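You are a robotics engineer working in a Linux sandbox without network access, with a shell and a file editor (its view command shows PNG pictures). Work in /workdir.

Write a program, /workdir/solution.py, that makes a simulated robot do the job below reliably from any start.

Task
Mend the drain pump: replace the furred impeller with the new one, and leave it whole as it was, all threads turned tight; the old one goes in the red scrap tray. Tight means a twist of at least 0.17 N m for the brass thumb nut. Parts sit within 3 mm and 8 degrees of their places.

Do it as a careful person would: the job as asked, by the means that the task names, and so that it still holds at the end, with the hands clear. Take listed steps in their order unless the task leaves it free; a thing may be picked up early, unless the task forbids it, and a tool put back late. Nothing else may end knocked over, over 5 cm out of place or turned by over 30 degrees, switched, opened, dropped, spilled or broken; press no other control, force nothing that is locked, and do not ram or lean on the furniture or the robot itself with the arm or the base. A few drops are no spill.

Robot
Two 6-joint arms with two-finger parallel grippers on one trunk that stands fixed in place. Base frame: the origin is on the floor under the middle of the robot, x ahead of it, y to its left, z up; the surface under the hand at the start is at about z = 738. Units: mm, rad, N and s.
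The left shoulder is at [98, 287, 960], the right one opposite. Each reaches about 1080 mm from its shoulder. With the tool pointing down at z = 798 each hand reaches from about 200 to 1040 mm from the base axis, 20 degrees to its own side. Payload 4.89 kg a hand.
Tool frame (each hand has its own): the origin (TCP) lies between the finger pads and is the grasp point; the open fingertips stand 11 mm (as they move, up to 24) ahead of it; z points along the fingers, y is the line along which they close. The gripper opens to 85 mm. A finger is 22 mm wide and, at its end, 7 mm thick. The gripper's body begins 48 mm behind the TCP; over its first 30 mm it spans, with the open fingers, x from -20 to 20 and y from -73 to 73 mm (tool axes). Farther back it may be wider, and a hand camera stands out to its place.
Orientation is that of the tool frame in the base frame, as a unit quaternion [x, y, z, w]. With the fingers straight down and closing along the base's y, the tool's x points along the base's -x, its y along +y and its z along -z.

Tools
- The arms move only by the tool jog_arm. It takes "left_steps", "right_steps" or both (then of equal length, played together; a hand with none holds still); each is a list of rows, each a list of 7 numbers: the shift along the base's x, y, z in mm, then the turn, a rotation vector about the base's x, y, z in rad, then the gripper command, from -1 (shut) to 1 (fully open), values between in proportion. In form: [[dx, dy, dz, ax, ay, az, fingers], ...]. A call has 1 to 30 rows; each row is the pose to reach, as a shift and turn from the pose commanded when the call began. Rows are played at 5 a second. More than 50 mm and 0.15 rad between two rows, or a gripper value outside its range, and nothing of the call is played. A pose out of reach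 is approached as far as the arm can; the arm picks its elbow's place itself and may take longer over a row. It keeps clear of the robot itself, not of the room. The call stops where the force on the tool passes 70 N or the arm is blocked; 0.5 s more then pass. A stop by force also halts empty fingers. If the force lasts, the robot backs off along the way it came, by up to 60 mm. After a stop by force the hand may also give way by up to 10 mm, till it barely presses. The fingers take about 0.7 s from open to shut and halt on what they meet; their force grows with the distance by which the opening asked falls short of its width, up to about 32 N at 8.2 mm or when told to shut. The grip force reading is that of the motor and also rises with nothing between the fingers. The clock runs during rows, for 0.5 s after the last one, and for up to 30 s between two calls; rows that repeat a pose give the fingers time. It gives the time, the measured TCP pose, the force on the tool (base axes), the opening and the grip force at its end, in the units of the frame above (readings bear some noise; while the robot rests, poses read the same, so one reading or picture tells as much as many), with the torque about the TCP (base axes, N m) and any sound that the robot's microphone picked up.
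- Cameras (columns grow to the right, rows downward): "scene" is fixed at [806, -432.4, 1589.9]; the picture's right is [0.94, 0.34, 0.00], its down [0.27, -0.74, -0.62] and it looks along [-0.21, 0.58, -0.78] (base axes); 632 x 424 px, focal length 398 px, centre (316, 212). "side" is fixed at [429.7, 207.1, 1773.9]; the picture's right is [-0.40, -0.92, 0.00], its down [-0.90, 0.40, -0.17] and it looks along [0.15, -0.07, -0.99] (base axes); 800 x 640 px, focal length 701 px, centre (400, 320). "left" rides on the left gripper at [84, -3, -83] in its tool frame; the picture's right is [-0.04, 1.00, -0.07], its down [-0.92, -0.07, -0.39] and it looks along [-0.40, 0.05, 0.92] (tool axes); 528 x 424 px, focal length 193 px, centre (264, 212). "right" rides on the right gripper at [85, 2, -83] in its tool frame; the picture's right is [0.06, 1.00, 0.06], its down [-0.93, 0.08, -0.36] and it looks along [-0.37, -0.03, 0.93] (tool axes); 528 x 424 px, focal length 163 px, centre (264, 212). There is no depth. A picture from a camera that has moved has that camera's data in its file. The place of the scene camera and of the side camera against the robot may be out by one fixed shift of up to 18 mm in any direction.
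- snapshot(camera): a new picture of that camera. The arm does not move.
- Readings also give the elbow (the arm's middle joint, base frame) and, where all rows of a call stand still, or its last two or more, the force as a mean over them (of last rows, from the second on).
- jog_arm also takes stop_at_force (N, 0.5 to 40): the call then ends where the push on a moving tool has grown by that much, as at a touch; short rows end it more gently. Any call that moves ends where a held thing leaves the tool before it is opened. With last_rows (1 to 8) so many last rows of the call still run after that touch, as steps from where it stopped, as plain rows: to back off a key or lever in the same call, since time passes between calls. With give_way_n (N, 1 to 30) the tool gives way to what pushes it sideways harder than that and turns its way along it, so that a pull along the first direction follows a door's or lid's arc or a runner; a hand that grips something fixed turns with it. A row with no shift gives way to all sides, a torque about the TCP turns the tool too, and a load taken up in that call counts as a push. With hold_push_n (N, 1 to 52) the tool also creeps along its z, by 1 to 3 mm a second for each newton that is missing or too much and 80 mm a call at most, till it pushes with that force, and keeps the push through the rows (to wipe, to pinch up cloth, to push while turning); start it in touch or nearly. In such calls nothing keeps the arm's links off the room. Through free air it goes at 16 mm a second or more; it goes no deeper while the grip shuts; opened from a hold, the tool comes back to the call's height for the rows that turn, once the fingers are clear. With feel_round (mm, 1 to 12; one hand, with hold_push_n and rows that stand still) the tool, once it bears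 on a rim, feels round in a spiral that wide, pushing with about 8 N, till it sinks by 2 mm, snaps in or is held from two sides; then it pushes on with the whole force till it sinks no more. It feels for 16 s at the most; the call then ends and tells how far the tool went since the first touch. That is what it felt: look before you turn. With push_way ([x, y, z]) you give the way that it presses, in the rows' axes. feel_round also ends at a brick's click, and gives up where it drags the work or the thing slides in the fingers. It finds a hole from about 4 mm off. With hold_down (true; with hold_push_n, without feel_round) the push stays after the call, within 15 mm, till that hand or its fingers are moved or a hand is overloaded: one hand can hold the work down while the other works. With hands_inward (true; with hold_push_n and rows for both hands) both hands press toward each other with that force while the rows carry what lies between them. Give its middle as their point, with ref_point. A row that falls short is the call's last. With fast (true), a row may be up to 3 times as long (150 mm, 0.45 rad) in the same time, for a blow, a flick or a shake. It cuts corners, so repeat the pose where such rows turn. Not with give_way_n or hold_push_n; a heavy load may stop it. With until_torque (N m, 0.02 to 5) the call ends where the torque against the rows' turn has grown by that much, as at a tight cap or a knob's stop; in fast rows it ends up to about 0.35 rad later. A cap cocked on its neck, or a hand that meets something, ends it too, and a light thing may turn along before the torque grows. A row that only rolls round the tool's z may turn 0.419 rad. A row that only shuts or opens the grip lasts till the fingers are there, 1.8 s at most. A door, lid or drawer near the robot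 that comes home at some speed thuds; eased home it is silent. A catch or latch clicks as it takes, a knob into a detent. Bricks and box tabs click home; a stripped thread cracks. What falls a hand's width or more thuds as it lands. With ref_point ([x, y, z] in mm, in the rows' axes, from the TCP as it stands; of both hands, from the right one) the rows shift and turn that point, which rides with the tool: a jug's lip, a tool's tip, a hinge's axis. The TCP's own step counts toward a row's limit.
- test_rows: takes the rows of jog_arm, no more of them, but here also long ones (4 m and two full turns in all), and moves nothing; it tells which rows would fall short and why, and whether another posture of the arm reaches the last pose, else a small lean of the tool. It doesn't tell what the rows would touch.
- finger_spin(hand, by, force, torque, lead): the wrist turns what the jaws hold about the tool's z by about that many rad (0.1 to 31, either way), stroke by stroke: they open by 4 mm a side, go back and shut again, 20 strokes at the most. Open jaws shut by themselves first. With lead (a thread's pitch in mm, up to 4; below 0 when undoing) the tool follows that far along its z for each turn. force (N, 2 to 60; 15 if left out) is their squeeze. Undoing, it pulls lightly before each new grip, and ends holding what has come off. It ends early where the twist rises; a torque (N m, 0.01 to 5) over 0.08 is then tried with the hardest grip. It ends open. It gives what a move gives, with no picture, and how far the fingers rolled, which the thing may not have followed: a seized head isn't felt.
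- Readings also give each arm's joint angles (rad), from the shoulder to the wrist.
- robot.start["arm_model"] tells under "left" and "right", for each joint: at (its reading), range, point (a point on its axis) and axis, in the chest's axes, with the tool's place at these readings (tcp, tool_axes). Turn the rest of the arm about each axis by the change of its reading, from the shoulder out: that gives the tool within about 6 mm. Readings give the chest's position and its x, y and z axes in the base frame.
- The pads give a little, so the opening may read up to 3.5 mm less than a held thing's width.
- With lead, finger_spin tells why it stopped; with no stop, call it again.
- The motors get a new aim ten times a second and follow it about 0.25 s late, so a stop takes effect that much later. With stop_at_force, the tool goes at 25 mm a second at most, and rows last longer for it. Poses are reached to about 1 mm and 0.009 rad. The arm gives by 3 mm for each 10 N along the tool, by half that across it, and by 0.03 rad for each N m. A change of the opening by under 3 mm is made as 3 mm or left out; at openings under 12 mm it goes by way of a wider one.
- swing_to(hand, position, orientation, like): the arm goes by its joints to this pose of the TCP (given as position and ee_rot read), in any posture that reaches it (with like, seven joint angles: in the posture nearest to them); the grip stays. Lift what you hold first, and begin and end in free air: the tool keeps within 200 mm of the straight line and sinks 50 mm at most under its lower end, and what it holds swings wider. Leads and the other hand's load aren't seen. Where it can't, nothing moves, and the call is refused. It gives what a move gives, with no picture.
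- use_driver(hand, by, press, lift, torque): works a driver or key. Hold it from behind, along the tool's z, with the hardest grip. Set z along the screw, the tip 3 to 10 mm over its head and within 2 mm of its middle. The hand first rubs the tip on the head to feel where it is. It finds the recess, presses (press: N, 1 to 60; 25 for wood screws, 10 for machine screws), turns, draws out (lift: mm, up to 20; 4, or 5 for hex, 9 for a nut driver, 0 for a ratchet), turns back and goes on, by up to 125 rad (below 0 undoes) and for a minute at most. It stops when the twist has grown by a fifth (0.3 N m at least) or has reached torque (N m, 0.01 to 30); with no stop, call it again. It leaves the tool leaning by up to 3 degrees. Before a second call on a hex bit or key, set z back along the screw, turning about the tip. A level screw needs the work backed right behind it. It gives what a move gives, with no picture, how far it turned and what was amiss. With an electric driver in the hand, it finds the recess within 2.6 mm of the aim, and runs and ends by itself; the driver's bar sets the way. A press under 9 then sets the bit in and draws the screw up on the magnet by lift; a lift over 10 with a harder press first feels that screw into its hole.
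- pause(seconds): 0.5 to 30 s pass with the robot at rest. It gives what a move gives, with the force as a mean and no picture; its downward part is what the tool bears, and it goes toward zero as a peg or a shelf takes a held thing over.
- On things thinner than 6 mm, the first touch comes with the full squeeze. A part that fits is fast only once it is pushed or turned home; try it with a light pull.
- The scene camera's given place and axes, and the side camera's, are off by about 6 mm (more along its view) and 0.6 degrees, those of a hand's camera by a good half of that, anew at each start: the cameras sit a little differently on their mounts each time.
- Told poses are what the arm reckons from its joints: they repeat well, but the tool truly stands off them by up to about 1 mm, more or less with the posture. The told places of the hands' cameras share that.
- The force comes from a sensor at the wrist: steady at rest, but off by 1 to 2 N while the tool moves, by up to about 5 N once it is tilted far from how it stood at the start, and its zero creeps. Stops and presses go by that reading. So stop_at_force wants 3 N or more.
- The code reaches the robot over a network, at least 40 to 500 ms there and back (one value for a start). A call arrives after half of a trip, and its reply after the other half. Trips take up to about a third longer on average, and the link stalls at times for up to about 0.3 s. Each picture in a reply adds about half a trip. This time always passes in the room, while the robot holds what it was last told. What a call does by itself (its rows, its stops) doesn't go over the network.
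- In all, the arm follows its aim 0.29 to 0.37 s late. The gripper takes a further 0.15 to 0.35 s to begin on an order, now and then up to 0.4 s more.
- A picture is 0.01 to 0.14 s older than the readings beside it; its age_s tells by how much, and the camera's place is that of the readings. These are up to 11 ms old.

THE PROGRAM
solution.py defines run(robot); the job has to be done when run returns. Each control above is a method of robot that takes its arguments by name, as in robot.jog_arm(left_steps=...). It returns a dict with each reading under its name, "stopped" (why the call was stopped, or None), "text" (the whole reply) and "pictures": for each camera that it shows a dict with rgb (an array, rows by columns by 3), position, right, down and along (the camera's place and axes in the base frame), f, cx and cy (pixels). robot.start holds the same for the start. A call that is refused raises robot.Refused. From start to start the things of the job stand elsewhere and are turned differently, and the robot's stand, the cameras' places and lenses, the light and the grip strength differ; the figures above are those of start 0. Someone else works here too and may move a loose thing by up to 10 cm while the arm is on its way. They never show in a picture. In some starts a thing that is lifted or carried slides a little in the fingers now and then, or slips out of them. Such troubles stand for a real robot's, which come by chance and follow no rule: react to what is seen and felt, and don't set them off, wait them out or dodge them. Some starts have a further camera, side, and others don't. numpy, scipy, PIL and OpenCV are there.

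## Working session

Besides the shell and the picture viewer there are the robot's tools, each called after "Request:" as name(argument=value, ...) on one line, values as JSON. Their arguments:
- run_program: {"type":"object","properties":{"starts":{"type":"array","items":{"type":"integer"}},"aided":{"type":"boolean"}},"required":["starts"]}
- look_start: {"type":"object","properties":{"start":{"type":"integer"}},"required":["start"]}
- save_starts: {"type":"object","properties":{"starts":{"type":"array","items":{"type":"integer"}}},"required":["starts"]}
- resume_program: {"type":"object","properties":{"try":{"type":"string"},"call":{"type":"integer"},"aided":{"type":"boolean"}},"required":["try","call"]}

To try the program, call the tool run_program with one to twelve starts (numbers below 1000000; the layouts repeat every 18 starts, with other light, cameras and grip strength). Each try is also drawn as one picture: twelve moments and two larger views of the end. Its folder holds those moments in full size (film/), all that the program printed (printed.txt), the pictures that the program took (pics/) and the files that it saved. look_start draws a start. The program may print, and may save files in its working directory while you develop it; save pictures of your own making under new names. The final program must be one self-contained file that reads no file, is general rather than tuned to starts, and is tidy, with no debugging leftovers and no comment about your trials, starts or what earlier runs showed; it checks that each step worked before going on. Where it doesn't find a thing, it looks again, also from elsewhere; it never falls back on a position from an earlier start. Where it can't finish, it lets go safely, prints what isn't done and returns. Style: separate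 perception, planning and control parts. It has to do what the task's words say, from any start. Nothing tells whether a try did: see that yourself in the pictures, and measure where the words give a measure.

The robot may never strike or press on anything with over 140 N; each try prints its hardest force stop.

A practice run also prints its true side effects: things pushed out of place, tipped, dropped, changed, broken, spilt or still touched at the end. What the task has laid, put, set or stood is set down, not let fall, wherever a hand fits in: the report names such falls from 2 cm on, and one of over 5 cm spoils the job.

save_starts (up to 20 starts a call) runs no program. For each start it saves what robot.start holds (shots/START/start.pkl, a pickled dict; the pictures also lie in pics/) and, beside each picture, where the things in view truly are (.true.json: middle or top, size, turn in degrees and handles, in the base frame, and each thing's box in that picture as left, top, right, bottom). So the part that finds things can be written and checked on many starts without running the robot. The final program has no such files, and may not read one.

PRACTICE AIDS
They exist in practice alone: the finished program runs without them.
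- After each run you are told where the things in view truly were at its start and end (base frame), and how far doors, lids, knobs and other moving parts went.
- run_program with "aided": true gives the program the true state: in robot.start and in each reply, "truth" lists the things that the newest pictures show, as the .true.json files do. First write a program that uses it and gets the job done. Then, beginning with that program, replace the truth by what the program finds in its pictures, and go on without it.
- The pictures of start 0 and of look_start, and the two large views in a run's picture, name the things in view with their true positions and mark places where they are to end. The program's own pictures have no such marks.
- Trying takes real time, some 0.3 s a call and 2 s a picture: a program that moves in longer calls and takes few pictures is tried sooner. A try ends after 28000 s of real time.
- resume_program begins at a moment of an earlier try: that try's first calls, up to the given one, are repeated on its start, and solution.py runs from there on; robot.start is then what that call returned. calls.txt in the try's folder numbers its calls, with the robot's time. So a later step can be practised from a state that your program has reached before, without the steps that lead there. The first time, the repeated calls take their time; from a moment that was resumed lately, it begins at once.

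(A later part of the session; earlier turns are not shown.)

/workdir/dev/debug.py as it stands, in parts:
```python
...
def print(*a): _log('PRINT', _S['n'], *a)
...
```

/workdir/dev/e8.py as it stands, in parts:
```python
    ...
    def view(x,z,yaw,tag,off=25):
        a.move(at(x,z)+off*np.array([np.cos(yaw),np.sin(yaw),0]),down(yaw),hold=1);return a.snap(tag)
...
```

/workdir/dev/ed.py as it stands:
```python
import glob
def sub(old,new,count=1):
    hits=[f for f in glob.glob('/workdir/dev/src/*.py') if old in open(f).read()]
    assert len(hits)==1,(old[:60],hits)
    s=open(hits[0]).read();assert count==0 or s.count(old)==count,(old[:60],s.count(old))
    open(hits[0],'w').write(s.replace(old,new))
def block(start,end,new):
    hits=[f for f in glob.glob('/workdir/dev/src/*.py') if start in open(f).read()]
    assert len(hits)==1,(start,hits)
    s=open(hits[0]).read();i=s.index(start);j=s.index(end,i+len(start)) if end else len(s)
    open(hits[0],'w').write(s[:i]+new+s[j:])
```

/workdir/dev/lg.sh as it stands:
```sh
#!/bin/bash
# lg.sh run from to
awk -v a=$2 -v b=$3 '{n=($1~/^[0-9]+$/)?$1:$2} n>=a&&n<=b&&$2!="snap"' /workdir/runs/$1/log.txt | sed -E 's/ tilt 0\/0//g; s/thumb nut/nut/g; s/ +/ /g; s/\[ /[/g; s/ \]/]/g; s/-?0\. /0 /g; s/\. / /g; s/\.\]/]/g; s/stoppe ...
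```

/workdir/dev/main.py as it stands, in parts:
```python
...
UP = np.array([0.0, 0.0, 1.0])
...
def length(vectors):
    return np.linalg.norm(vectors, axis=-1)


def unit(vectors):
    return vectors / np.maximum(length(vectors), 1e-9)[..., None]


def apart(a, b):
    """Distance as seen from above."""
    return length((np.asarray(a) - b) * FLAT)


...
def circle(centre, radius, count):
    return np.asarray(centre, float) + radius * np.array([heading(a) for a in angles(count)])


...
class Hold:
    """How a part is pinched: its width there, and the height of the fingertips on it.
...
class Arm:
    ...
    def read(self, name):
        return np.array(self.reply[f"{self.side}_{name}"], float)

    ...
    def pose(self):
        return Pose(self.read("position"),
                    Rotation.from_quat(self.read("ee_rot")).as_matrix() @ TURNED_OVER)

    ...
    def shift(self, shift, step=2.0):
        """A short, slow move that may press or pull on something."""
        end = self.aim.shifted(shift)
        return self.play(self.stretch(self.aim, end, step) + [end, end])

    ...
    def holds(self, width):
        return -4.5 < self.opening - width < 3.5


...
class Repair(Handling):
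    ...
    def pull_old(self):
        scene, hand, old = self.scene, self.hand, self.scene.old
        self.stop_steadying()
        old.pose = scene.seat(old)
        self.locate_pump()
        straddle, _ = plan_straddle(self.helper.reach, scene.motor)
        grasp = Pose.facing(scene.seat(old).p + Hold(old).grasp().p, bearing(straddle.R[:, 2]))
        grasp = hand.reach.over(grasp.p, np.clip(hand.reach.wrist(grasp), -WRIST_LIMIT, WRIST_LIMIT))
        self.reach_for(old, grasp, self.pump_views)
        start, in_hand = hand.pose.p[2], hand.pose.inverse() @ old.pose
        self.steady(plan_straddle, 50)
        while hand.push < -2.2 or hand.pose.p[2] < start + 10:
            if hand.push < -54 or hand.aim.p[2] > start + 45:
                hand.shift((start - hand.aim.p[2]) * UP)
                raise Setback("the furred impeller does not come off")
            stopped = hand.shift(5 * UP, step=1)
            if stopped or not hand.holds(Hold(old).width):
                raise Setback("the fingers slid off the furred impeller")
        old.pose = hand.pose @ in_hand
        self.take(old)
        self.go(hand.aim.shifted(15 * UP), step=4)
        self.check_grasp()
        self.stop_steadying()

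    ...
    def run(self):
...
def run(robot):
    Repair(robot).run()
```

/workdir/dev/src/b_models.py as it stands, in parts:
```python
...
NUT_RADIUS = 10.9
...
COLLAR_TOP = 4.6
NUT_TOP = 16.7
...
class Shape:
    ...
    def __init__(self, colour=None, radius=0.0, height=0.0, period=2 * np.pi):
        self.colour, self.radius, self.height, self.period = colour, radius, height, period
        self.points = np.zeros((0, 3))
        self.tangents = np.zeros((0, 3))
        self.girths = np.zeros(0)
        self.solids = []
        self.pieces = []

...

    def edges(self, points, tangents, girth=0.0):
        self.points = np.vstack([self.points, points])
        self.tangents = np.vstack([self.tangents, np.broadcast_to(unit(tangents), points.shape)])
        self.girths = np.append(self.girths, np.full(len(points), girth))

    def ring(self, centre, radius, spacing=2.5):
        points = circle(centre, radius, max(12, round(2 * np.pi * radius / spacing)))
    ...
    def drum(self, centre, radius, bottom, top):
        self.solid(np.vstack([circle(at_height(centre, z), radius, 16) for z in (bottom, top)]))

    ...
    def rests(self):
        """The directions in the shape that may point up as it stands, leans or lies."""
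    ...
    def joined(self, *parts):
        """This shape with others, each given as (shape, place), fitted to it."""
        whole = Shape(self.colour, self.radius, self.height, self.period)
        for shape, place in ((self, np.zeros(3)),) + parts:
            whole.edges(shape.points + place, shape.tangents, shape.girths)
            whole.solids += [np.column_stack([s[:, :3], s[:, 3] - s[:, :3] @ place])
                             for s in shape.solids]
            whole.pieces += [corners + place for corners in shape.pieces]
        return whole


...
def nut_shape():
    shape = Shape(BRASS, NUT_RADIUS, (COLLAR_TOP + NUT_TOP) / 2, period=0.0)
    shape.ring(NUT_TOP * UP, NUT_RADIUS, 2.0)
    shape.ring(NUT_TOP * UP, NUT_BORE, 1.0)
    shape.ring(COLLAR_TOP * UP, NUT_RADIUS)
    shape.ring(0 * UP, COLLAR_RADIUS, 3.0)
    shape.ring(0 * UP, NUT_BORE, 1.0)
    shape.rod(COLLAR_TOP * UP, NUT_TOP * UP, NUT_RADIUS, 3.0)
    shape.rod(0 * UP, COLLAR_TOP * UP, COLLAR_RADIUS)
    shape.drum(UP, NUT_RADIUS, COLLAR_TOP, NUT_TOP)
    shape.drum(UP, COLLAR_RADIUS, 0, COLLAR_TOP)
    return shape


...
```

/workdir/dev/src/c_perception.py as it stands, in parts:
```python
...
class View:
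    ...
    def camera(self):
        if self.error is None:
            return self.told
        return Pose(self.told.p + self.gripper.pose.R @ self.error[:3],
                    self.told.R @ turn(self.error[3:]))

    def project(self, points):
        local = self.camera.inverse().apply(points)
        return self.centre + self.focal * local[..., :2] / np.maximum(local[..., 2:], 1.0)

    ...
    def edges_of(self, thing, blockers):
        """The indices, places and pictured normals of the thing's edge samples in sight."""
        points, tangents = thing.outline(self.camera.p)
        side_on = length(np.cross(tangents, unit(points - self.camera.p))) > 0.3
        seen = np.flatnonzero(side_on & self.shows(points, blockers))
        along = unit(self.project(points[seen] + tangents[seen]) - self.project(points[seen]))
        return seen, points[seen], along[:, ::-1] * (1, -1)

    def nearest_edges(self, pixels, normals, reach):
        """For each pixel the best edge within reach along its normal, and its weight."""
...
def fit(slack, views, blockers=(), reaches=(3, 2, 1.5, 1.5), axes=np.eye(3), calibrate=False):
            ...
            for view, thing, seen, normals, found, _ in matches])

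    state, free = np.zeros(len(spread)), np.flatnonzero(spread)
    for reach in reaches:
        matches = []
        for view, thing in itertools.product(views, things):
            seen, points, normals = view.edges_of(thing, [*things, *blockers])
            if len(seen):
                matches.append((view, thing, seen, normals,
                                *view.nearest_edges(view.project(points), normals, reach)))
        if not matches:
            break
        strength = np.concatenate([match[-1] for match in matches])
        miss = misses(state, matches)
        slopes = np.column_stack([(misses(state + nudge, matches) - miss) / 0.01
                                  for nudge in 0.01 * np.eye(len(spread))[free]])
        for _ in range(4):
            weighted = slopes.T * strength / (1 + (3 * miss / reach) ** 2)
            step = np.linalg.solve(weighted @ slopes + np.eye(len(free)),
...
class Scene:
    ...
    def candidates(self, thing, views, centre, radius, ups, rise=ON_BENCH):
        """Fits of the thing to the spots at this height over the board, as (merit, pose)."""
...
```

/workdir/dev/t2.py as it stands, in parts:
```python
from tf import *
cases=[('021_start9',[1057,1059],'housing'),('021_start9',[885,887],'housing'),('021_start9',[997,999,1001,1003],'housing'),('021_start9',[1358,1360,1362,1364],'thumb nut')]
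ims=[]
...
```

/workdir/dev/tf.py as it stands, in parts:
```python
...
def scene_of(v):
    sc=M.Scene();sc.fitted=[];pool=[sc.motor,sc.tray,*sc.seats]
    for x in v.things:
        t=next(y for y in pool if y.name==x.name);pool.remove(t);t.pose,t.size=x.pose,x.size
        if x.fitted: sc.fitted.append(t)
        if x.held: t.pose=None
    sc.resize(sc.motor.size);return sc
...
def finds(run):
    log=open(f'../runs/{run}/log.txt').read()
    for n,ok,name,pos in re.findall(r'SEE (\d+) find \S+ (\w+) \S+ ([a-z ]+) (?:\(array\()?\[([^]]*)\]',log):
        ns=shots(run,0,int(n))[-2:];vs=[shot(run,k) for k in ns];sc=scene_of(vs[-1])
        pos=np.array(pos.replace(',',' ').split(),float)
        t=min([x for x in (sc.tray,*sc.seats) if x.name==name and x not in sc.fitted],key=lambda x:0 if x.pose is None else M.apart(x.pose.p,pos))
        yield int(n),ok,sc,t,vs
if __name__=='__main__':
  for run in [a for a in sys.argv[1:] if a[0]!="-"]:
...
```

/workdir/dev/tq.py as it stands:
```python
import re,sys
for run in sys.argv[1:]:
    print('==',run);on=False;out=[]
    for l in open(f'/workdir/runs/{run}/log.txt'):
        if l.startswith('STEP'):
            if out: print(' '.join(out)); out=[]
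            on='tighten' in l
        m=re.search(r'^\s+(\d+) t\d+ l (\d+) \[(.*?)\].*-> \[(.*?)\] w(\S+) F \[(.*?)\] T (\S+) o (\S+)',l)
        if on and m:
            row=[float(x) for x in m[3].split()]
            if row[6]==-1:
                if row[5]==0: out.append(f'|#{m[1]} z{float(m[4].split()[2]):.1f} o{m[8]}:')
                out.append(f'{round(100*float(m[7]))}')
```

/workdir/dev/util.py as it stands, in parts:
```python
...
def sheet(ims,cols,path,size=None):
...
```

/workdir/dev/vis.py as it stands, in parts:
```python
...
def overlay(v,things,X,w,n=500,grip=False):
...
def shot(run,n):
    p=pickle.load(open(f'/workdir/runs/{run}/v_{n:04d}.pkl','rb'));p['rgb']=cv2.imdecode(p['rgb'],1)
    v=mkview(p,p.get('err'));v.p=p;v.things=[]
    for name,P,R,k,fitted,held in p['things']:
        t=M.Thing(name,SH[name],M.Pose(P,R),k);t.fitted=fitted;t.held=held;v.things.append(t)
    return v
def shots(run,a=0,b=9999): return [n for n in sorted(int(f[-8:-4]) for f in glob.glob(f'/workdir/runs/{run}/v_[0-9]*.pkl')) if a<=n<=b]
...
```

```bash
cd /workdir/dev; cp -r src src_023; python3 - <<'E'
import subprocess,re
for r in '16 180 181 182 188 190 195 202 204 210 212 229'.split():
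    o=subprocess.run(['python3','tq.py','023_start'+r],capture_output=True,text=True).stdout
    V=[[int(x) for x in s.split(':')[1].split()] for s in o.split('|')[1:]]
    g=re.findall(r'o 2[234]\.\d g (\d\d)',open(f'../runs/023_start{r}/log.txt').read())[-1]
    print(r,'g',g,'rounds',len(V)//3,'peak',max(map(max,V)),'|',' '.join('/'.join(str(max(v)) for v in V[i:i+3]) for i in range(0,len(V),3)),'| last',V[-3:])
E
./lg.sh 023_start182 255 335 150 | grep -v "SEE\| r [0-9]" | awk '{ $2=""; print}' | grep -v " o 70\| o 69\| o 71" | cut -c1-140
```

```text
16 g 90 rounds 18 peak 62 | 1/2/3 3/3/2 3/1/2 4/1/5 12/23/13 31/24/37 2/3/16 20/20/24 42/31/22 33/50/1 3/4/24 49/52/1 2/9/-8 43/39/3 2/13/36 33/23/51 7/54/62 48/3/50 57 | last [[3], [50], [3, 57]]
180 g 65 rounds 22 peak 50 | 1/0/2 1/2/0 0/2/0 1/4/2 3/2/0 3/3/2 4/9/16 2/3/4 4/10/18 21/22/26 32/42/-3 23/35/20 36/3/4 8/41/-1 34/31/46 5/28/28 33/10/49 27/31/24 41/4/15 31/19/32 39/5/36 44/36/42 14/50 | last [[42], [14], [50]]
181 g 71 rounds 9 peak 66 | -1/3/2 4/1/2 1/3/18 27/33/43 10/12/14 10/19/14 36/1/14 28/37/-8 66/36/23 33/47 | last [[23], [33], [47]]
182 g 44 rounds 21 peak 51 | 1/1/5 3/3/5 3/1/3 5/3/2 3/3/0 1/4/3 3/4/3 -1/2/3 1/2/6 2/5/-1 1/12/15 18/20/5 10/11/7 2/10/0 26/33/36 -1/8/12 17/24/31 31/39/15 21/22/30 43/8/47 -2/39/23 51 | last [[39], [5, 23], [51]]
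188 g 41 rounds 13 peak 42 | -1/1/11 18/23/24 -2/10/11 11/14/0 3/-6/28 34/10/19 14/20/33 37/2/13 20/25/16 29/33/27 -3/31/23 38/42/1 27/12/34 | last [[27, 23], [12], [34]]
190 g 39 rounds 15 peak 63 | -6/39/1 5/9/10 9/13/13 13/6/12 12/12/20 20/35/44 2/1/12 19/16/25 29/35/33 42/-2/5 16/10/22 26/33/27 33/35/3 63/17/27 39/17/42 | last [[39], [17], [42]]
195 g 85 rounds 13 peak 59 | -3/-1/-1 -1/-1/7 18/21/-4 1/9/20 24/30/-1 -2/6/22 8/19/31 40/-2/15 19/16/20 10/24/32 0/10/14 18/32/43 33/-2/37 59/36 | last [[37], [21, 59], [-1, 36]]
202 g 89 rounds 12 peak 65 | 3/7/9 5/5/7 6/8/5 7/8/9 20/19/20 30/23/4 14/2/10 19/27/28 30/51/9 20/28/23 28/34/32 45/4/46 65/51 | last [[46], [22, 37, 65], [18, 51]]
204 g 89 rounds 20 peak 59 | -2/3/3 1/4/2 4/0/6 3/2/4 2/3/-2 4/5/4 10/11/16 20/25/2 3/8/-2 6/12/10 12/14/13 18/17/22 32/56/4 10/11/17 23/-3/12 20/31/31 38/59/18 20/21/30 35/40/2 37/-19/48 44 | last [[-19], [48], [2, 34, 44]]
210 g 94 rounds 7 peak 47 | 24/30/32 30/39/16 28/36/38 13/17/24 28/26/24 41/10/47 29/40/39 | last [[29], [40], [3, 39]]
212 g 36 rounds 16 peak 50 | -1/1/0 1/1/2 -1/1/1 1/1/0 2/0/1 0/1/2 2/13/14 1/0/8 3/12/14 16/19/36 -1/-1/11 13/16/25 23/38/18 19/22/25 35/48/9 40/42/50 | last [[40], [10, 42], [7, 50]]
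229 g 35 rounds 18 peak 70 | 0/29/30 19/17/70 5/10/12 11/9/13 10/13/12 14/16/15 17/16/17 24/11/64 2/5/18 13/15/22 20/18/15 18/15/22 25/26/32 37/11/62 2/17/23 16/49/13 37/9/60 44/31/45 | last [[-11, 44], [16, 31], [33, 45]]
259  l 4 [-0.1 -0.2 -23.8 0 0 -0.4 -0.4] -> [703.6 -46.7 893.1] w-1.39 F [0.7 -0.8 0.1] T 0.0 o 26.1 g 0.2 H1
261  l 2 [0 0 -3 0 0 0 -0.4] -> [703.5 -46.9 890] w-1.39 F [0.6 0 0.4] T 0.01 o 26.1 g 0.2 H1
262  l 8 [0 0 -22 0 0 0 -0.4] stop_at_force=5 -> [703.7 -46.4 867.8] w-1.39 F [0.6 -0.9 0.9] T 0.0 o 26.1 g 0.2 H1
263  l 2 [0 0 0 0 0 0 -0.4] -> [703.7 -46.5 867.9] w-1.39 F [0.5 -0.6 0.8] T 0.0 o 26.1 g 0.1 H1
264  l 1 [0 0 0 0 0 0 -1] -> [703.3 -46.4 868] w-1.39 F [-1.3 -0.5 1] T 0.02 o 12.8 g 45.0 H1
269  l 8 [0 0 5 0 0 0 -1] -> [703 -46 870.3] w-1.39 F [1.3 -0.5 -0.4] T 0.0 o 12.8 g 44.6 H48 heard: pop STOP 2 the held thing left the tool
PRINT  setback: the fingers slid off the furred impeller
270  l 1 [0 0 0 0 0 0 -0.4] -> [703.7 -46.3 869] w-1.39 F [0.9 -0.5 0] T 0.0 o 26.4 g 0.0 H49
271  l 4 [0 0.1 25 0 0 0 -0.4] -> [703.8 -46.3 894.1] w-1.39 F [0.2 -0.6 -0.6] T 0.0 o 26.4 g 0.0 H50
275  l 2 [0 0 21.4 0 0 0 -0.4] -> [703.9 -46.9 915.4] w-1.39 F [0.5 -0.3 0.4] T 0.0 o 26.4 g 0.0 H1
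280  l 11 [0.3 -0.2 -23.8 0 0 -2.4 -0.4] -> [704.2 -46.9 891.3] w-1.39 F [-0.1 -0.2 0.6] T 0.01 o 25.5 g 0.0 H1
282  l 2 [-0.2 0.1 -2.7 0 0 0 -0.4] -> [703.9 -46.8 888.4] w-1.39 F [0.5 -1.1 0.1] T 0.02 o 25.5 g 0.1 H1
283  l 8 [0 0 -22 0 0 0 -0.4] stop_at_force=5 -> [704.3 -47 867.6] w-1.39 F [0.3 -0.6 2.7] T -0.01 o 25.5 g 0.0 H1
284  l 2 [0 0 0 0 0 0 -0.4] -> [704.3 -47 867.5] w-1.39 F [0.2 -0.6 2.9] T -0.01 o 25.5 g 0.3 H1
285  l 1 [0 0 0 0 0 0 -1] -> [703.6 -46.7 868.5] w-1.39 F [-0.4 -0.6 4.1] T 0.01 o 12.8 g 42.1 H1
290  l 8 [0 0 5 0 0 0 -1] -> [703 -46.4 873.7] w-1.39 F [0.9 -1.4 0] T 0.0 o 12.8 g 41.5 H51
291  l 8 [0 0 5 0 0 0 -1] -> [703.7 -46.8 878.1] w-1.39 F [0 -0.6 -0.1] T -0.01 o 12.8 g 41.7 H52
292  l 8 [0 0 5 0 0 0 -1] -> [704 -46.1 883.3] w-1.39 F [0 -0.6 -0.2] T -0.01 o 12.8 g 41.6 H51
293  l 8 [0 0 5 0 0 0 -1] -> [703.7 -46.4 888.2] w-1.39 F [0.2 -1 0] T 0.01 o 12.8 g 41.1 H51
294  l 8 [0 0 5 0 0 0 -1] -> [703.9 -46.5 893.1] w-1.39 F [0.6 -0.5 0.3] T 0.0 o 12.8 g 41.1 H51
295  l 8 [0 0 5 0 0 0 -1] -> [703.7 -46.7 898.5] w-1.39 F [0 -0.8 -0.7] T 0.0 o 12.8 g 42.1 H51
296  l 8 [0 0 5 0 0 0 -1] -> [703.1 -46.7 903.2] w-1.39 F [0.2 -0.5 0.2] T 0.02 o 12.8 g 41.6 H51
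297  l 8 [0 0 5 0 0 0 -1] -> [703.5 -46.6 907.7] w-1.39 F [0.3 -0.2 0.1] T 0.01 o 12.8 g 40.9 H51
298  l 8 [0 0 5 0 0 0 -1] -> [703.5 -46.2 912.8] w-1.39 F [0.1 -0.7 -0.6] T 0.0 o 12.8 g 41.1 H51
299  l 8 [0 0 5 0 0 0 -1] -> [703.2 -46.5 918.5] w-1.39 F [0.4 -0.8 -0.2] T 0.02 o 12.8 g 41.4 H51
300  l 27 [0 0 -49.6 0 0 0 -1] -> [703.4 -46.6 868.6] w-1.39 F [-1 -1.7 0.1] T 0.0 o 12.8 g 41.6 H51
PRINT  setback: the furred impeller does not come off
301  l 1 [0 0 0 0 0 0 -0.4] -> [703.4 -46.2 868.5] w-1.39 F [0.3 -0.2 0] T -0.01 o 26.4 g 0.1 H51
302  l 4 [0 0 25 0 0 0 -0.4] -> [703.4 -46.8 893.4] w-1.39 F [0.4 -0.4 0.4] T 0.0 o 26.4 g 0.0 H52
306  l 2 [0 0 23.1 0 0 0 -0.4] -> [704.4 -46.3 916.7] w-1.39 F [0.4 -0.7 -0.2] T -0.01 o 26.4 g 0.2 H0
311  l 11 [0.3 -0.2 -23.8 0 0 -2.4 -0.4] -> [704.3 -47.3 892.8] w-1.39 F [0.3 -0.5 0.3] T 0.0 o 26.1 g 0.1 H0
313  l 2 [0 0 -2.9 0 0 0 -0.4] -> [704.3 -47.3 889.7] w-1.39 F [0.7 -0.8 0.4] T 0.02 o 26.1 g 0.1 H0
314  l 8 [0 0 -22 0 0 0 -0.4] stop_at_force=5 -> [704.4 -47.3 868.1] w-1.39 F [0.2 -0.5 0.3] T -0.02 o 26.1 g 0.1 H0
315  l 2 [0 0 0 0 0 0 -0.4] -> [704.4 -47.4 868.3] w-1.39 F [0.2 -0.6 0.4] T -0.01 o 26.1 g 0.1 H0
316  l 1 [0 0 0 0 0 0 -1] -> [704.1 -47.1 868.5] w-1.39 F [0.4 -0.2 2.3] T 0.0 o 12.8 g 45.1 H0
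321  l 8 [0 0 5 0 0 0 -1] -> [703.4 -47.1 874.2] w-1.39 F [2.9 -2.3 -0.7] T 0.0 o 12.8 g 44.5 H50
322  l 8 [0 0 5 0 0 0 -1] -> [703.8 -46.7 878.7] w-1.39 F [0.5 -0.4 -0.3] T 0.0 o 12.8 g 44.7 H50
323  l 5 [0 0 15 0 0 0 -1] -> [704.3 -47.2 893.9] w-1.39 F [0 -0.3 0] T 0.0 o 12.8 g 45.0 H50
STEP  t720 scrap_old
328  l 3 [0 0 36.9 0 0 0 -1] -> [705.2 -47.3 930.4] w-1.39 F [0.3 -0.8 -0.7] T -0.01 o 12.8 g 45.2 H1
329  l 9 [-107.8 -234.7 0 0 0 0.1 -1] -> [596.3 -281.3 930.6] w-1.00 F [0.6 -0.4 -0.2] T 0.0 o 12.8 g 45.2 H0
331  l 6 [0 0 0 0 0 2 -1] -> [596.5 -281.8 930.6] w1.00 F [-0.3 -0.1 0.2] T 0.0 o 12.8 g 44.4 H0
333  l 2 [0 0 1.9 0 0 0 -1] -> [596.4 -282.2 932.7] w0.99 F [0.7 -0.5 -0.1] T -0.01 o 12.8 g 44.7 H0
334  l 6 [17.2 -20.6 -85.4 -0.1 0 0 -1] -> [613.8 -302.9 846.9] w1.03 F [0 0.3 -0.3] T 0.01 o 12.8 g 45.2 H0
335  l 7 [0 0 -33 0 0 0 -1] stop_at_force=4 -> [613.8 -303 814.1] w1.03 F [0 -0.5 0.1] T 0.0 o 12.8 g 44.5 H0
```

```bash
cd /workdir/dev; cat > tq.py <<'E'
import re,sys
for run in sys.argv[1:]:
    on=False;V=[];shut=False;g=0
    for l in open(f'/workdir/runs/{run}/log.txt'):
        if l.startswith('STEP'): on='tighten' in l
        m=re.search(r'^\s+(\d+) t\d+ l (\d+) \[(.*?)\].*-> \[(.*?)\] w(\S+) F \[(.*?)\] T (\S+) o (\S+) g (\S+)',l)
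        if on and m:
            s=float(m[3].split()[6])==-1
            if s and not shut: V.append([])
            if s: V[-1].append(round(100*float(m[7])));g=m[9]
            shut=s
    if V: print(run[9:],'g',g,'peak',max(map(max,V)),'|',' '.join('/'.join(f'{max(v)}' for v in V[i:i+3]) for i in range(0,len(V),3)),'| last',V[-3:])
E
python3 tq.py $(cd ../runs; ls -d 023_*); ./lg.sh 023_start190 520 680 200 | grep "SEE\|PRINT\|STEP" | grep -v track_pump | cut -c1-190
```

```text
16 g 90.4 peak 62 | 3/3/3 4/5/37 3/42/50 4/49/52 9/43/39 51/54/62 48/50/57 | last [[-5, 48], [3, 50], [3, 57]]
180 g 65.7 peak 50 | 2/2/2 4/3/3 3/16/4 42/36/4 41/46/33 49/41/39 44/42/50 | last [[5, 36, 44], [9, 34, 36, 42], [14, 50]]
181 g 71.8 peak 66 | 3/4/2 43/36/37 66/36/47 | last [[-8, 66], [-8, 36], [23, 33, 47]]
182 g 44.5 peak 51 | 5/5/3 5/3/3 4/4/3 3/6/5 20/11/10 36/39/43 47/39/51 | last [[8, 47], [-2, 39], [5, 23, 51]]
188 g 41.8 peak 42 | 24/14/3 34/37/33 38/42/34 | last [[-3, 31, 29, 23, 16, 38], [-11, 42], [1, 27, 23, 12, 34]]
190 g 40.1 peak 63 | 39/13/20 44/42/35 63/39/42 | last [[3, 63], [17, 27, 39], [17, 42]]
195 g 85.7 peak 59 | -1/21/30 6/40/32 32/43/33 37/59/36 | last [[-2, 37], [21, 59], [-1, 36]]
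202 g 89.0 peak 65 | 9/7/8 8/30/14 30/51/45 46/65/51 | last [[4, 46], [22, 37, 65], [18, 51]]
204 g 89.6 peak 59 | 3/4/4 6/4/3 5/25/8 22/56/23 38/59/40 37/48/44 | last [[2, 37], [-19, 48], [2, 34, 44]]
210 g 94.3 peak 47 | 39/38/41 47/40/39 | last [[10, 47], [29, 40], [3, 39]]
212 g 36.1 peak 50 | 1/1/2 1/1/2 1/2/14 8/19/36 38/35/48 40/42/50 | last [[9, 40], [10, 42], [7, 50]]
229 g 35.5 peak 70 | 70/12/24 64/22/37 62/49/37 60/44/45 | last [[9, 60], [-11, 44], [16, 31, 33, 45]]
SEE 533 find 0.4s True 0.65 nut [624.7 324.4 753.9] err [0.7 0.4 0.9] yaw -0.0 tilt 0/90
SEE 535 confirm 0.0s True 0.60 nut [625.9 324.4 756.2] err [1.9 0.4 3.2] yaw -0.0 tilt 0/90
SEE 541 see_held 0.0s believed nut [625.9 323.8 781.6] err [1.9 -0.2 2.6] yaw -0.0 tilt 0/90 | seen 0.44 nut [625.9 323.8 781.6] err [1.9 -0.2 2.6] yaw -0.0 tilt 0/90 inhand [0 -0.1 -31.4]
SEE 544 see_held 0.0s believed nut [611.9 125.6 887.2] err [-1.1 1.6 3.1] yaw -0.0 tilt 0/90 | seen 0.55 nut [611.8 125.6 889.2] err [-1.2 1.6 5.2] yaw 0.0 tilt 0/90 inhand [0.1 0 -29.4]
PRINT 604 setback: the nut does not go on
SEE 626 find 0.4s True 0.60 nut [623 328.6 755.1] err [0 -2.4 2.1] yaw -0.0 tilt 0/90
SEE 628 confirm 0.0s False 0.33 nut [623 328.6 755.1] err [0 -2.4 2.1] yaw -0.0 tilt 0/90
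PRINT 628 setback: the nut is no longer where it was seen
SEE 650 find 8.7s True 0.60 nut [623.3 329 755] err [0.3 -2 2] yaw 0.0 tilt 0/90
SEE 661 find 5.8s True 0.56 nut [629.2 332.8 761.2] err [0.2 -1.9 3.4] yaw 0.0 tilt 42/90
SEE 665 confirm 0.0s True 0.40 nut [629.2 331.6 761.3] err [0.1 -2.5 3.7] yaw 0.0 tilt 40/90
PRINT 669 setback: the fingers missed the nut
```

```bash
cd /workdir/dev; ./lg.sh 023_start190 150 190 200 | grep "SEE\|PRINT\|STEP" | grep -v track_pump | cut -c1-150;  ./lg.sh 023_start190 670 790 200 | grep "SEE\|PRINT\|STEP" | grep -v track_pump | cut -c1-150; cat > t5.py <<'E'
from tf import *
run='023_start190';ims=[];o=[]
for n in (531,533,535,541,655,657,659,661):
    v=shot(run,n);g=[x for x in v.p['truth'] if 'nut' in x['name'] and x['tilt']>80][0]
    ims.append(overlay(v,[],np.array(g['centre']),28,220))
v=shot('019_start5',682)
for n in (680,682,684,686,708,710,712,714):
    v=shot('019_start5',n);g=[x for x in v.p['truth'] if 'nut' in x['name'] and x['tilt']>80][0]
    ims.append(overlay(v,[],np.array(g['centre']),28,220))
sheet(ims,8,'a.png')
E
python3 t5.py
```

```text
PRINT 151 setback: the nut slipped out of the fingers
SEE 161 find 8.3s True 0.64 nut [617.5 365.6 758.2] err [-0.5 0.6 1.5] yaw 0.0 tilt 31/90
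SEE 169 find 6.1s True 0.63 nut [618.1 366.6 760.2] err [-0.5 0.9 3.8] yaw 0.0 tilt 29/90
SEE 173 confirm 0.0s True 0.52 nut [618.3 367.2 760.3] err [-0.5 0.9 3.7] yaw 0.0 tilt 30/90
SEE 688 find 8.7s True 0.60 nut [624.4 326.9 755.2] err [0.4 -3.1 2.2] yaw 0.0 tilt 0/90
SEE 699 find 5.9s True 0.53 nut [619 336.3 768.2] err [0.7 -1.7 4.2] yaw -0.0 tilt 90/90
SEE 703 confirm 0.0s True 0.69 nut [619.1 336.5 768.4] err [0.6 -1.5 3.7] yaw -0.0 tilt 93/90
SEE 709 see_held 0.0s believed nut [618.9 336.6 793.4] err [0.4 -1.4 3.7] yaw -0.0 tilt 93/90 | seen 0.56 nut [618.9 336.6 793.4] err [0.4 -1.4 3.7] y
SEE 725 find 8.5s True 0.88 nut [623.9 329.7 757.3] err [-0.1 -0.3 0.3] yaw 0.0
SEE 733 find 6.1s True 0.88 nut [624.1 329.8 757.4] err [0.1 -0.2 0.4] yaw 0.0
SEE 737 confirm 0.0s True 0.87 nut [624.1 329.7 757.7] err [0.1 -0.3 0.7] yaw -0.0
SEE 743 see_held 0.0s believed nut [623.8 330.2 782.4] err [-0.2 0.2 0.4] yaw -0.0 | seen 0.86 nut [623.8 330.2 782.4] err [-0.2 0.2 0.4] yaw -0.0 inh
SEE 758 see_held 0.0s believed nut [612.3 126.3 888.8] err [0.3 -0.7 0.8] yaw 0.0 | seen 0.84 nut [612.3 126.3 888.8] err [0.3 -0.7 0.8] yaw 0.0 inhan
STEP 768 t1684 start_nut
SEE 776 find 0.3s True 0.87 nut [688 276.9 757.4] err [0 -0.1 0.4] yaw 0.0
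SEE 778 confirm 0.0s True 0.86 nut [688 276.9 758.2] err [0 -0.1 1.2] yaw -0.0
SEE 784 see_held 0.0s believed nut [687.8 277.7 783] err [-0.2 -0.3 1] yaw -0.0 tilt 0/1 | seen 0.78 nut [687.8 277.7 783] err [-0.2 -0.3 1] yaw -0.0 
SEE 787 see_held 0.0s believed nut [646.8 54.8 888.3] err [-0.2 -0.2 1.2] yaw -0.0 tilt 1/1 | seen 0.80 nut [646.8 54.8 888.3] err [-0.2 -0.2 1.2] yaw
```

View /workdir/dev/a.png

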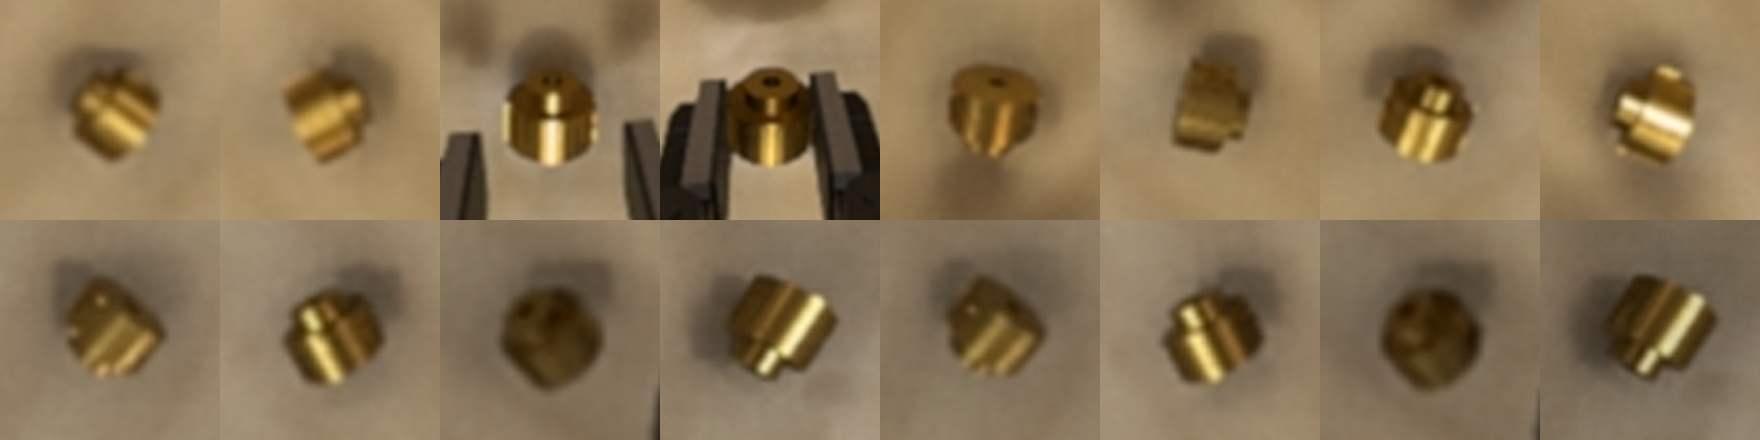

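```bash
cd /workdir/dev; cat > tn.py <<'E'
from tf import *
import os
def cases():
  for run in ['019_start5','020_start9','021_start9','022_start6','022_start9','022_start13','023_start190','023_start204']+sys.argv[2:]:
    log=open(f'../runs/{run}/log.txt').read();S=shots(run)
    for n,pos in re.findall(r'SEE (\d+) find \S+ \w+ \S+ thumb nut (?:\(array\()?\[([^]]*)\]',log):
        n=int(n);v=shot(run,n);c=v.gripper.pose.p
        g=[x for x in v.p['truth'] if 'nut' in x['name']]
        pos=np.array(pos.replace(',',' ').split(),float)
        if not g: continue
        g=min(g,key=lambda x:M.apart(x['centre'],pos))
        if g['tilt']<5 and n%4 or M.apart(g['centre'],pos)>20: continue
        ns=[k for k in (n-6,n-4,n-2,n) if k in S];vs=[shot(run,k) for k in ns];vs=[x for x in vs if M.length(x.gripper.pose.p-c)<3]
        sc=scene_of(v);t=min([x for x in sc.nuts if x not in sc.fitted],key=lambda x:0 if x.pose is None else M.apart(x.pose.p,pos))
        yield run,n,sc,t,vs,g
if __name__=='__main__':
  for i,(run,n,sc,t,vs,g) in enumerate(cases()):
    if i%2!=int(sys.argv[1]): continue
    sc.fallen.add(t);rise=g['centre'][2]-11-sc.floor
    F=sc.candidates(t,vs,np.array(g['centre']),8,t.shape.rests(),M.ON_BENCH if rise<8 else rise)
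    good=[m for m,p in F if abs(np.degrees(p.tilt)-g['tilt'])<15];bad=[(m,np.degrees(p.tilt)) for m,p in F if abs(np.degrees(p.tilt)-g['tilt'])>=15]
    a,b=max(good+[0]),max(bad+[(0,0)])
    print(f"{g['tilt']:3d} v{len(vs)} {run[2]}:{n} {a:.2f} {b[0]:.2f}@{b[1]:.0f} {'BAD' if a<b[0] else ''}",flush=True)
E
both(){ (python3 tn.py 0 > o1.txt & sleep 2; python3 tn.py 1 > o2.txt; wait); cat o1.txt o2.txt | sort -n | paste - - - - -; }
both; cat > e1.py <<'E'
from ed import *
sub('''        self.girths = np.zeros(0)
''','''        self.girths = np.zeros(0)
        self.placed = np.zeros(0, bool)
''')
sub('''    def edges(self, points, tangents, girth=0.0):
''','''    def edges(self, points, tangents, girth=0.0, placed=True):
        """Add samples. Those not placed stand for streaks, of which only the direction is known."""
''')
sub('''np.full(len(points), girth))
''','''np.full(len(points), girth))
        self.placed = np.append(self.placed, np.full(len(points), placed))
''')
sub("shape.tangents, shape.girths)","shape.tangents, shape.girths, shape.placed)")
sub('''    shape.drum(UP, NUT_RADIUS, COLLAR_TOP, NUT_TOP)
''','''    for z in (COLLAR_TOP + 4, NUT_TOP - 4):
        shape.edges(circle(z * UP, NUT_RADIUS, 24), UP, placed=False)
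    shape.drum(UP, NUT_RADIUS, COLLAR_TOP, NUT_TOP)
''')
sub('''                matches.append((view, thing, seen, normals,
                                *view.nearest_edges(view.project(points), normals, reach)))
''','''                found, weights = view.nearest_edges(view.project(points), normals, reach)
                matches.append((view, thing, seen, normals, found, weights * thing.shape.placed[seen]))
''')
E
python3 e1.py; echo; both
```

```text
180 v2 9:591 0.71 0.67@15 	180 v2 9:595 0.77 0.62@18 			

180 v2 9:591 0.60 0.50@0 	180 v2 9:595 0.61 0.54@0 			Traceback (most recent call last):
  File "/workdir/dev/tn.py", line 17, in <module>
    for i,(run,n,sc,t,vs,g) in enumerate(cases()):
                               ~~~~~~~~~^^^^^^^^^
  File "/workdir/dev/tn.py", line 13, in cases
    ns=[k for k in (n-6,n-4,n-2,n) if k in S];vs=[shot(run,k) for k in ns];vs=[x for x in vs if M.length(x.gripper.pose.p-c)<3]
                                                                                                         ^^^^^^^^^^^^^^
AttributeError: 'NoneType' object has no attribute 'pose'
Traceback (most recent call last):
  File "/workdir/dev/tn.py", line 17, in <module>
    for i,(run,n,sc,t,vs,g) in enumerate(cases()):
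                               ~~~~~~~~~^^^^^^^^^
  File "/workdir/dev/tn.py", line 13, in cases
    ns=[k for k in (n-6,n-4,n-2,n) if k in S];vs=[shot(run,k) for k in ns];vs=[x for x in vs if M.length(x.gripper.pose.p-c)<3]
                                                                                                         ^^^^^^^^^^^^^^
AttributeError: 'NoneType' object has no attribute 'pose'
Traceback (most recent call last):
  File "/workdir/dev/tn.py", line 17, in <module>
    for i,(run,n,sc,t,vs,g) in enumerate(cases()):
                               ~~~~~~~~~^^^^^^^^^
  File "/workdir/dev/tn.py", line 13, in cases
    ns=[k for k in (n-6,n-4,n-2,n) if k in S];vs=[shot(run,k) for k in ns];vs=[x for x in vs if M.length(x.gripper.pose.p-c)<3]
                                                                                                         ^^^^^^^^^^^^^^
AttributeError: 'NoneType' object has no attribute 'pose'
Traceback (most recent call last):
  File "/workdir/dev/tn.py", line 17, in <module>
    for i,(run,n,sc,t,vs,g) in enumerate(cases()):
                               ~~~~~~~~~^^^^^^^^^
  File "/workdir/dev/tn.py", line 13, in cases
    ns=[k for k in (n-6,n-4,n-2,n) if k in S];vs=[shot(run,k) for k in ns];vs=[x for x in vs if M.length(x.gripper.pose.p-c)<3]
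                                                                                                         ^^^^^^^^^^^^^^
AttributeError: 'NoneType' object has no attribute 'pose'
```

```bash
cd /workdir/dev; sed -i 's/vs=\[x for x in vs if M.length/vs=[x for x in vs if x.gripper and M.length/; s/n=int(n);v=shot(run,n);c=v.gripper.pose.p/n=int(n);v=shot(run,n)\n        if not v.gripper: continue\n        c=v.gripper.pose.p/' tn.py
sed -i "s/^if __name__=='__main__':/if os.environ.get('OLD'):\n  s=M.NUT;k=s.placed;s.points,s.tangents,s.girths,s.placed=s.points[k],s.tangents[k],s.girths[k],k[k]\nif __name__=='__main__':/" tn.py
cat > both.sh <<'E'
(python3 tn.py 0 > o1.txt 2>&1 & sleep 2; python3 tn.py 1 > o2.txt 2>&1; wait); cat o1.txt o2.txt | sort -n
E
OLD=1 bash both.sh > old.txt; bash both.sh > new.txt; paste old.txt <(cut -d: -f2 new.txt | cut -d' ' -f2-) | tr '\t' '|' | paste - - 
```

```text
  0 v2 0:416 0.83 0.57@42 |0.59 0.54@175 	  0 v2 0:448 0.82 0.58@43 |0.60 0.46@176 
  0 v2 2:224 0.86 0.88@16 BAD|0.76 0.54@176 	  0 v2 2:380 0.86 0.58@47 |0.73 0.42@46 
  0 v2 2:436 0.81 0.53@47 |0.57 0.51@175 	  0 v2 2:584 0.78 0.57@49 |0.62 0.52@46 
  0 v2 2:588 0.81 0.53@54 |0.57 0.52@175 	  0 v2 3:216 0.83 0.59@30 |0.72 0.41@42 
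  0 v2 3:776 0.82 0.64@175 |0.60 0.64@175 BAD	  0 v4 0:424 0.81 0.49@145 |0.59 0.40@145 
  0 v4 0:456 0.81 0.47@47 |0.60 0.36@47 	 47 v2 9:639 0.73 0.68@0 |0.59 0.58@0 
 90 v2 0:362 0.38 0.56@0 BAD|0.52 0.52@0 	 90 v2 0:384 0.47 0.49@0 BAD|0.52 0.47@0 
 90 v2 0:513 0.48 0.48@0 |0.55 0.38@0 	 90 v2 0:532 0.49 0.51@27 BAD|0.53 0.42@27 
 90 v2 0:553 0.50 0.45@26 |0.54 0.36@0 	 90 v2 1:1327 0.50 0.42@0 |0.55 0.34@0 
 90 v2 2:496 0.35 0.53@18 BAD|0.49 0.43@26 	 90 v2 3:161 0.29 0.47@31 BAD|0.41 0.39@168 
 90 v2 3:194 0.24 0.53@174 BAD|0.44 0.43@28 	 90 v2 3:227 0.21 0.49@36 BAD|0.33 0.37@64 BAD
 90 v2 3:436 0.45 0.48@33 BAD|0.55 0.34@33 	 90 v2 3:510 0.22 0.41@26 BAD|0.34 0.28@147 
 90 v2 3:533 0.37 0.54@25 BAD|0.35 0.40@25 BAD	 90 v2 3:626 0.39 0.50@0 BAD|0.45 0.40@0 
 90 v2 3:650 0.33 0.50@0 BAD|0.40 0.42@0 BAD	 90 v2 3:688 0.36 0.50@0 BAD|0.43 0.42@0 
 90 v2 9:686 0.49 0.50@0 BAD|0.49 0.41@138 	 90 v2 9:714 0.51 0.47@0 |0.49 0.40@27 
 90 v2 9:742 0.48 0.48@0 BAD|0.48 0.42@141 	 90 v2 9:766 0.38 0.49@0 BAD|0.46 0.47@0 BAD
 90 v4 0:370 0.36 0.51@30 BAD|0.53 0.37@30 	 90 v4 0:392 0.52 0.49@0 |0.58 0.37@0 
 90 v4 0:521 0.55 0.41@31 |0.60 0.32@28 	 90 v4 0:540 0.54 0.42@29 |0.61 0.38@31 
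 90 v4 0:561 0.55 0.44@31 |0.59 0.38@31 	 90 v4 1:1335 0.55 0.43@27 |0.59 0.34@27 
 90 v4 2:507 0.51 0.45@28 |0.58 0.35@28 	 90 v4 3:169 0.40 0.57@29 BAD|0.53 0.42@29 
 90 v4 3:202 0.37 0.49@26 BAD|0.48 0.44@26 	 90 v4 3:447 0.53 0.48@28 |0.59 0.40@28 
 90 v4 3:661 0.48 0.48@42 |0.53 0.38@29 	 90 v4 3:699 0.48 0.46@46 |0.53 0.37@40 
134 v2 1:398 0.28 0.35@86 BAD|0.22 0.31@86 BAD	134 v2 1:411 0.32 0.42@78 BAD|0.24 0.39@78 BAD
134 v2 1:432 0.36 0.43@40 BAD|0.21 0.43@39 BAD	134 v2 1:438 0.30 0.37@41 BAD|0.24 0.29@39 BAD
134 v2 1:455 0.33 0.41@38 BAD|0.28 0.41@39 BAD	134 v2 1:480 0.28 0.42@41 BAD|0.32 0.39@49 BAD
134 v2 1:486 0.30 0.36@0 BAD|0.25 0.28@84 BAD	134 v2 1:503 0.34 0.34@0 |0.24 0.38@76 BAD
134 v2 1:516 0.31 0.33@51 BAD|0.23 0.31@41 BAD	134 v2 1:541 0.31 0.41@39 BAD|0.27 0.32@55 BAD
134 v2 1:547 0.34 0.36@0 BAD|0.26 0.35@37 BAD	134 v2 1:564 0.32 0.33@171 BAD|0.23 0.26@85 BAD
134 v2 1:577 0.33 0.36@84 BAD|0.25 0.39@75 BAD	134 v2 1:602 0.20 0.39@42 BAD|0.30 0.39@40 BAD
134 v2 1:608 0.23 0.38@0 BAD|0.20 0.26@39 BAD	134 v2 1:625 0.34 0.38@82 BAD|0.26 0.28@39 BAD
134 v2 1:640 0.25 0.40@34 BAD|0.22 0.40@34 BAD	134 v2 1:657 0.29 0.38@36 BAD|0.25 0.38@36 BAD
134 v2 1:670 0.33 0.36@174 BAD|0.26 0.32@35 BAD	134 v2 1:695 0.40 0.41@40 BAD|0.33 0.41@40 BAD
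134 v2 1:701 0.38 0.40@96 BAD|0.27 0.41@76 BAD	134 v2 1:718 0.33 0.37@0 BAD|0.28 0.28@39 
134 v2 1:731 0.32 0.45@46 BAD|0.25 0.36@38 BAD	134 v2 1:746 0.24 0.36@0 BAD|0.25 0.26@36 BAD
134 v2 1:763 0.32 0.36@36 BAD|0.25 0.36@36 BAD	134 v2 1:776 0.32 0.46@36 BAD|0.25 0.46@36 BAD
134 v2 1:801 0.20 0.46@42 BAD|0.32 0.37@40 BAD	134 v4 1:406 0.26 0.23@176 |0.27 0.18@177 
134 v4 1:419 0.20 0.22@178 BAD|0.28 0.18@0 	134 v4 1:446 0.24 0.26@176 BAD|0.26 0.21@176 
134 v4 1:463 0.25 0.23@176 |0.26 0.17@175 	134 v4 1:494 0.16 0.24@54 BAD|0.26 0.18@176 
134 v4 1:511 0.18 0.24@177 BAD|0.26 0.19@177 	134 v4 1:524 0.16 0.26@174 BAD|0.28 0.21@174 
134 v4 1:555 0.26 0.22@177 |0.28 0.18@177 	134 v4 1:572 0.23 0.24@54 BAD|0.25 0.17@177 
134 v4 1:585 0.27 0.25@88 |0.29 0.17@177 	134 v4 1:616 0.29 0.24@175 |0.29 0.19@175 
134 v4 1:633 0.27 0.24@166 |0.28 0.17@177 	134 v4 1:648 0.26 0.23@177 |0.28 0.21@175 
134 v4 1:665 0.23 0.22@169 |0.25 0.16@175 	134 v4 1:678 0.16 0.27@87 BAD|0.25 0.19@177 
134 v4 1:709 0.28 0.24@88 |0.29 0.19@38 	134 v4 1:726 0.29 0.28@0 |0.30 0.18@179 
134 v4 1:739 0.23 0.23@37 |0.25 0.16@179 	134 v4 1:754 0.16 0.25@55 BAD|0.24 0.18@55 
134 v4 1:771 0.26 0.22@178 |0.28 0.13@172 	134 v4 1:784 0.19 0.25@37 BAD|0.26 0.19@176 
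172 v2 1:1356 0.71 0.70@17 |0.57 0.49@0 	172 v4 1:1364 0.70 0.64@0 |0.52 0.43@0 
180 v2 0:480 0.71 0.54@0 |0.64 0.55@16 	180 v2 1:1294 0.63 0.61@0 |0.53 0.47@0 
180 v2 9:591 0.71 0.67@15 |0.60 0.50@0 	180 v2 9:595 0.77 0.62@18 |0.61 0.54@0 
180 v4 0:488 0.70 0.53@0 |0.52 0.40@19 	180 v4 1:1302 0.69 0.53@0 |0.50 0.30@20 
```

```bash
cd /workdir/dev; cat > e1.py <<'E'
from ed import *
sub('''        side_on = length(np.cross(tangents, unit(points - self.camera.p))) > 0.3
''','''        slant = length(np.cross(tangents, unit(points - self.camera.p)))
        side_on = slant > np.where(thing.shape.placed, 0.3, 0.75)
''')
sub('''        while hand.push < -2.2 or hand.pose.p[2] < start + 10:''','''        while hand.push < -7 or hand.pose.p[2] < start + 12:''')
sub('''            stopped = hand.shift(5 * UP, step=1)
            if stopped or not hand.holds(Hold(old).width):
''','''            hand.shift(5 * UP, step=1)
            if not hand.holds(Hold(old).width):
''')
E
python3 e1.py; sed -i "s/if g\['tilt'\]<5 and n%4/if g['tilt']==134 and n>420 or g['tilt']<5 and n%4/" tn.py; bash both.sh | paste - - - -;  for r in $(ls -d ../runs/02[23]*); do echo -n "${r##*start}: "; awk '/STEP.*(scrap_old|remove_old)/{f=1} /STEP.*fit_new/{f=0} f&&/ l 8 \[ 0.  0.  5. /{match($0,/F \[[^]]*\]/); split(substr($0,RSTART+3,RLENGTH-4),a," "); printf "%.0f ",-a[3]; match($0,/ g [0-9]+/); g=substr($0,RSTART,RLENGTH)} END{print g}' $r/log.txt; done | paste - - -
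```

```text
  0 v2 0:416 0.83 0.57@42 	  0 v2 0:448 0.82 0.51@176 	  0 v2 2:224 0.86 0.88@16 BAD	  0 v2 2:380 0.86 0.51@46 
  0 v2 2:436 0.81 0.52@175 	  0 v2 2:584 0.78 0.57@49 	  0 v2 2:588 0.81 0.53@54 	  0 v2 3:216 0.83 0.54@42 
  0 v2 3:776 0.82 0.64@175 	  0 v4 0:424 0.81 0.43@145 	  0 v4 0:456 0.81 0.42@141 	 47 v2 9:639 0.69 0.68@0 
 90 v2 0:362 0.52 0.56@0 BAD	 90 v2 0:384 0.52 0.49@0 	 90 v2 0:513 0.55 0.48@0 	 90 v2 0:532 0.53 0.51@27 
 90 v2 0:553 0.54 0.45@26 	 90 v2 1:1327 0.55 0.42@0 	 90 v2 2:496 0.49 0.53@18 BAD	 90 v2 3:161 0.41 0.47@31 BAD
 90 v2 3:194 0.44 0.53@174 BAD	 90 v2 3:227 0.33 0.47@0 BAD	 90 v2 3:436 0.55 0.48@33 	 90 v2 3:510 0.34 0.41@26 BAD
 90 v2 3:533 0.35 0.54@25 BAD	 90 v2 3:626 0.45 0.50@0 BAD	 90 v2 3:650 0.40 0.50@0 BAD	 90 v2 3:688 0.43 0.50@0 BAD
 90 v2 9:686 0.49 0.50@0 BAD	 90 v2 9:714 0.49 0.47@0 	 90 v2 9:742 0.48 0.48@0 	 90 v2 9:766 0.46 0.49@0 BAD
 90 v4 0:370 0.53 0.48@30 	 90 v4 0:392 0.58 0.49@0 	 90 v4 0:521 0.60 0.41@0 	 90 v4 0:540 0.61 0.44@31 
 90 v4 0:561 0.59 0.45@31 	 90 v4 1:1335 0.59 0.41@0 	 90 v4 2:507 0.58 0.42@0 	 90 v4 3:169 0.53 0.55@25 BAD
 90 v4 3:202 0.48 0.48@30 BAD	 90 v4 3:447 0.59 0.48@0 	 90 v4 3:661 0.53 0.45@29 	 90 v4 3:699 0.53 0.39@28 
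134 v2 1:398 0.25 0.33@86 BAD	134 v2 1:411 0.28 0.39@78 BAD	134 v4 1:406 0.29 0.23@34 	134 v4 1:419 0.29 0.22@178 
172 v2 1:1356 0.71 0.66@0 	172 v4 1:1364 0.70 0.64@0 	180 v2 0:480 0.71 0.54@0 	180 v2 1:1294 0.63 0.61@0 
180 v2 9:591 0.71 0.67@15 	180 v2 9:595 0.77 0.62@18 	180 v4 0:488 0.70 0.53@0 	180 v4 1:1302 0.69 0.53@0 
11: 10 -2  g 71	12: 10 20 0  g 51	13: 11 0  g 77
14: 1 1  g 87	16: 10 -1  g 90	17: -1 -0 -0  g 53
3: 10 22 0  g 78	4: -1 2 -0  g 66	5: 10 -2  g 37
6: 9 18 -0  g 87	7: -0 -0 -0  g 80	9: 9 19 28 -0  g 73
16: 9 0  g 90	180: 0 0  g 65	181: 12 23 34 0  g 71
182: 0 -0 0 0 -0 -0 1 -0 -0 1 0 1 0  g 44	188: 10 19 30 38 0  g 42	190: 1 -1  g 39
195: 0 1 1  g 86	202: 9 1  g 88	204: 8 1  g 89
210: 2 2 -0  g 94	212: 2 1  g 36	229: 12 -0  g 35
```

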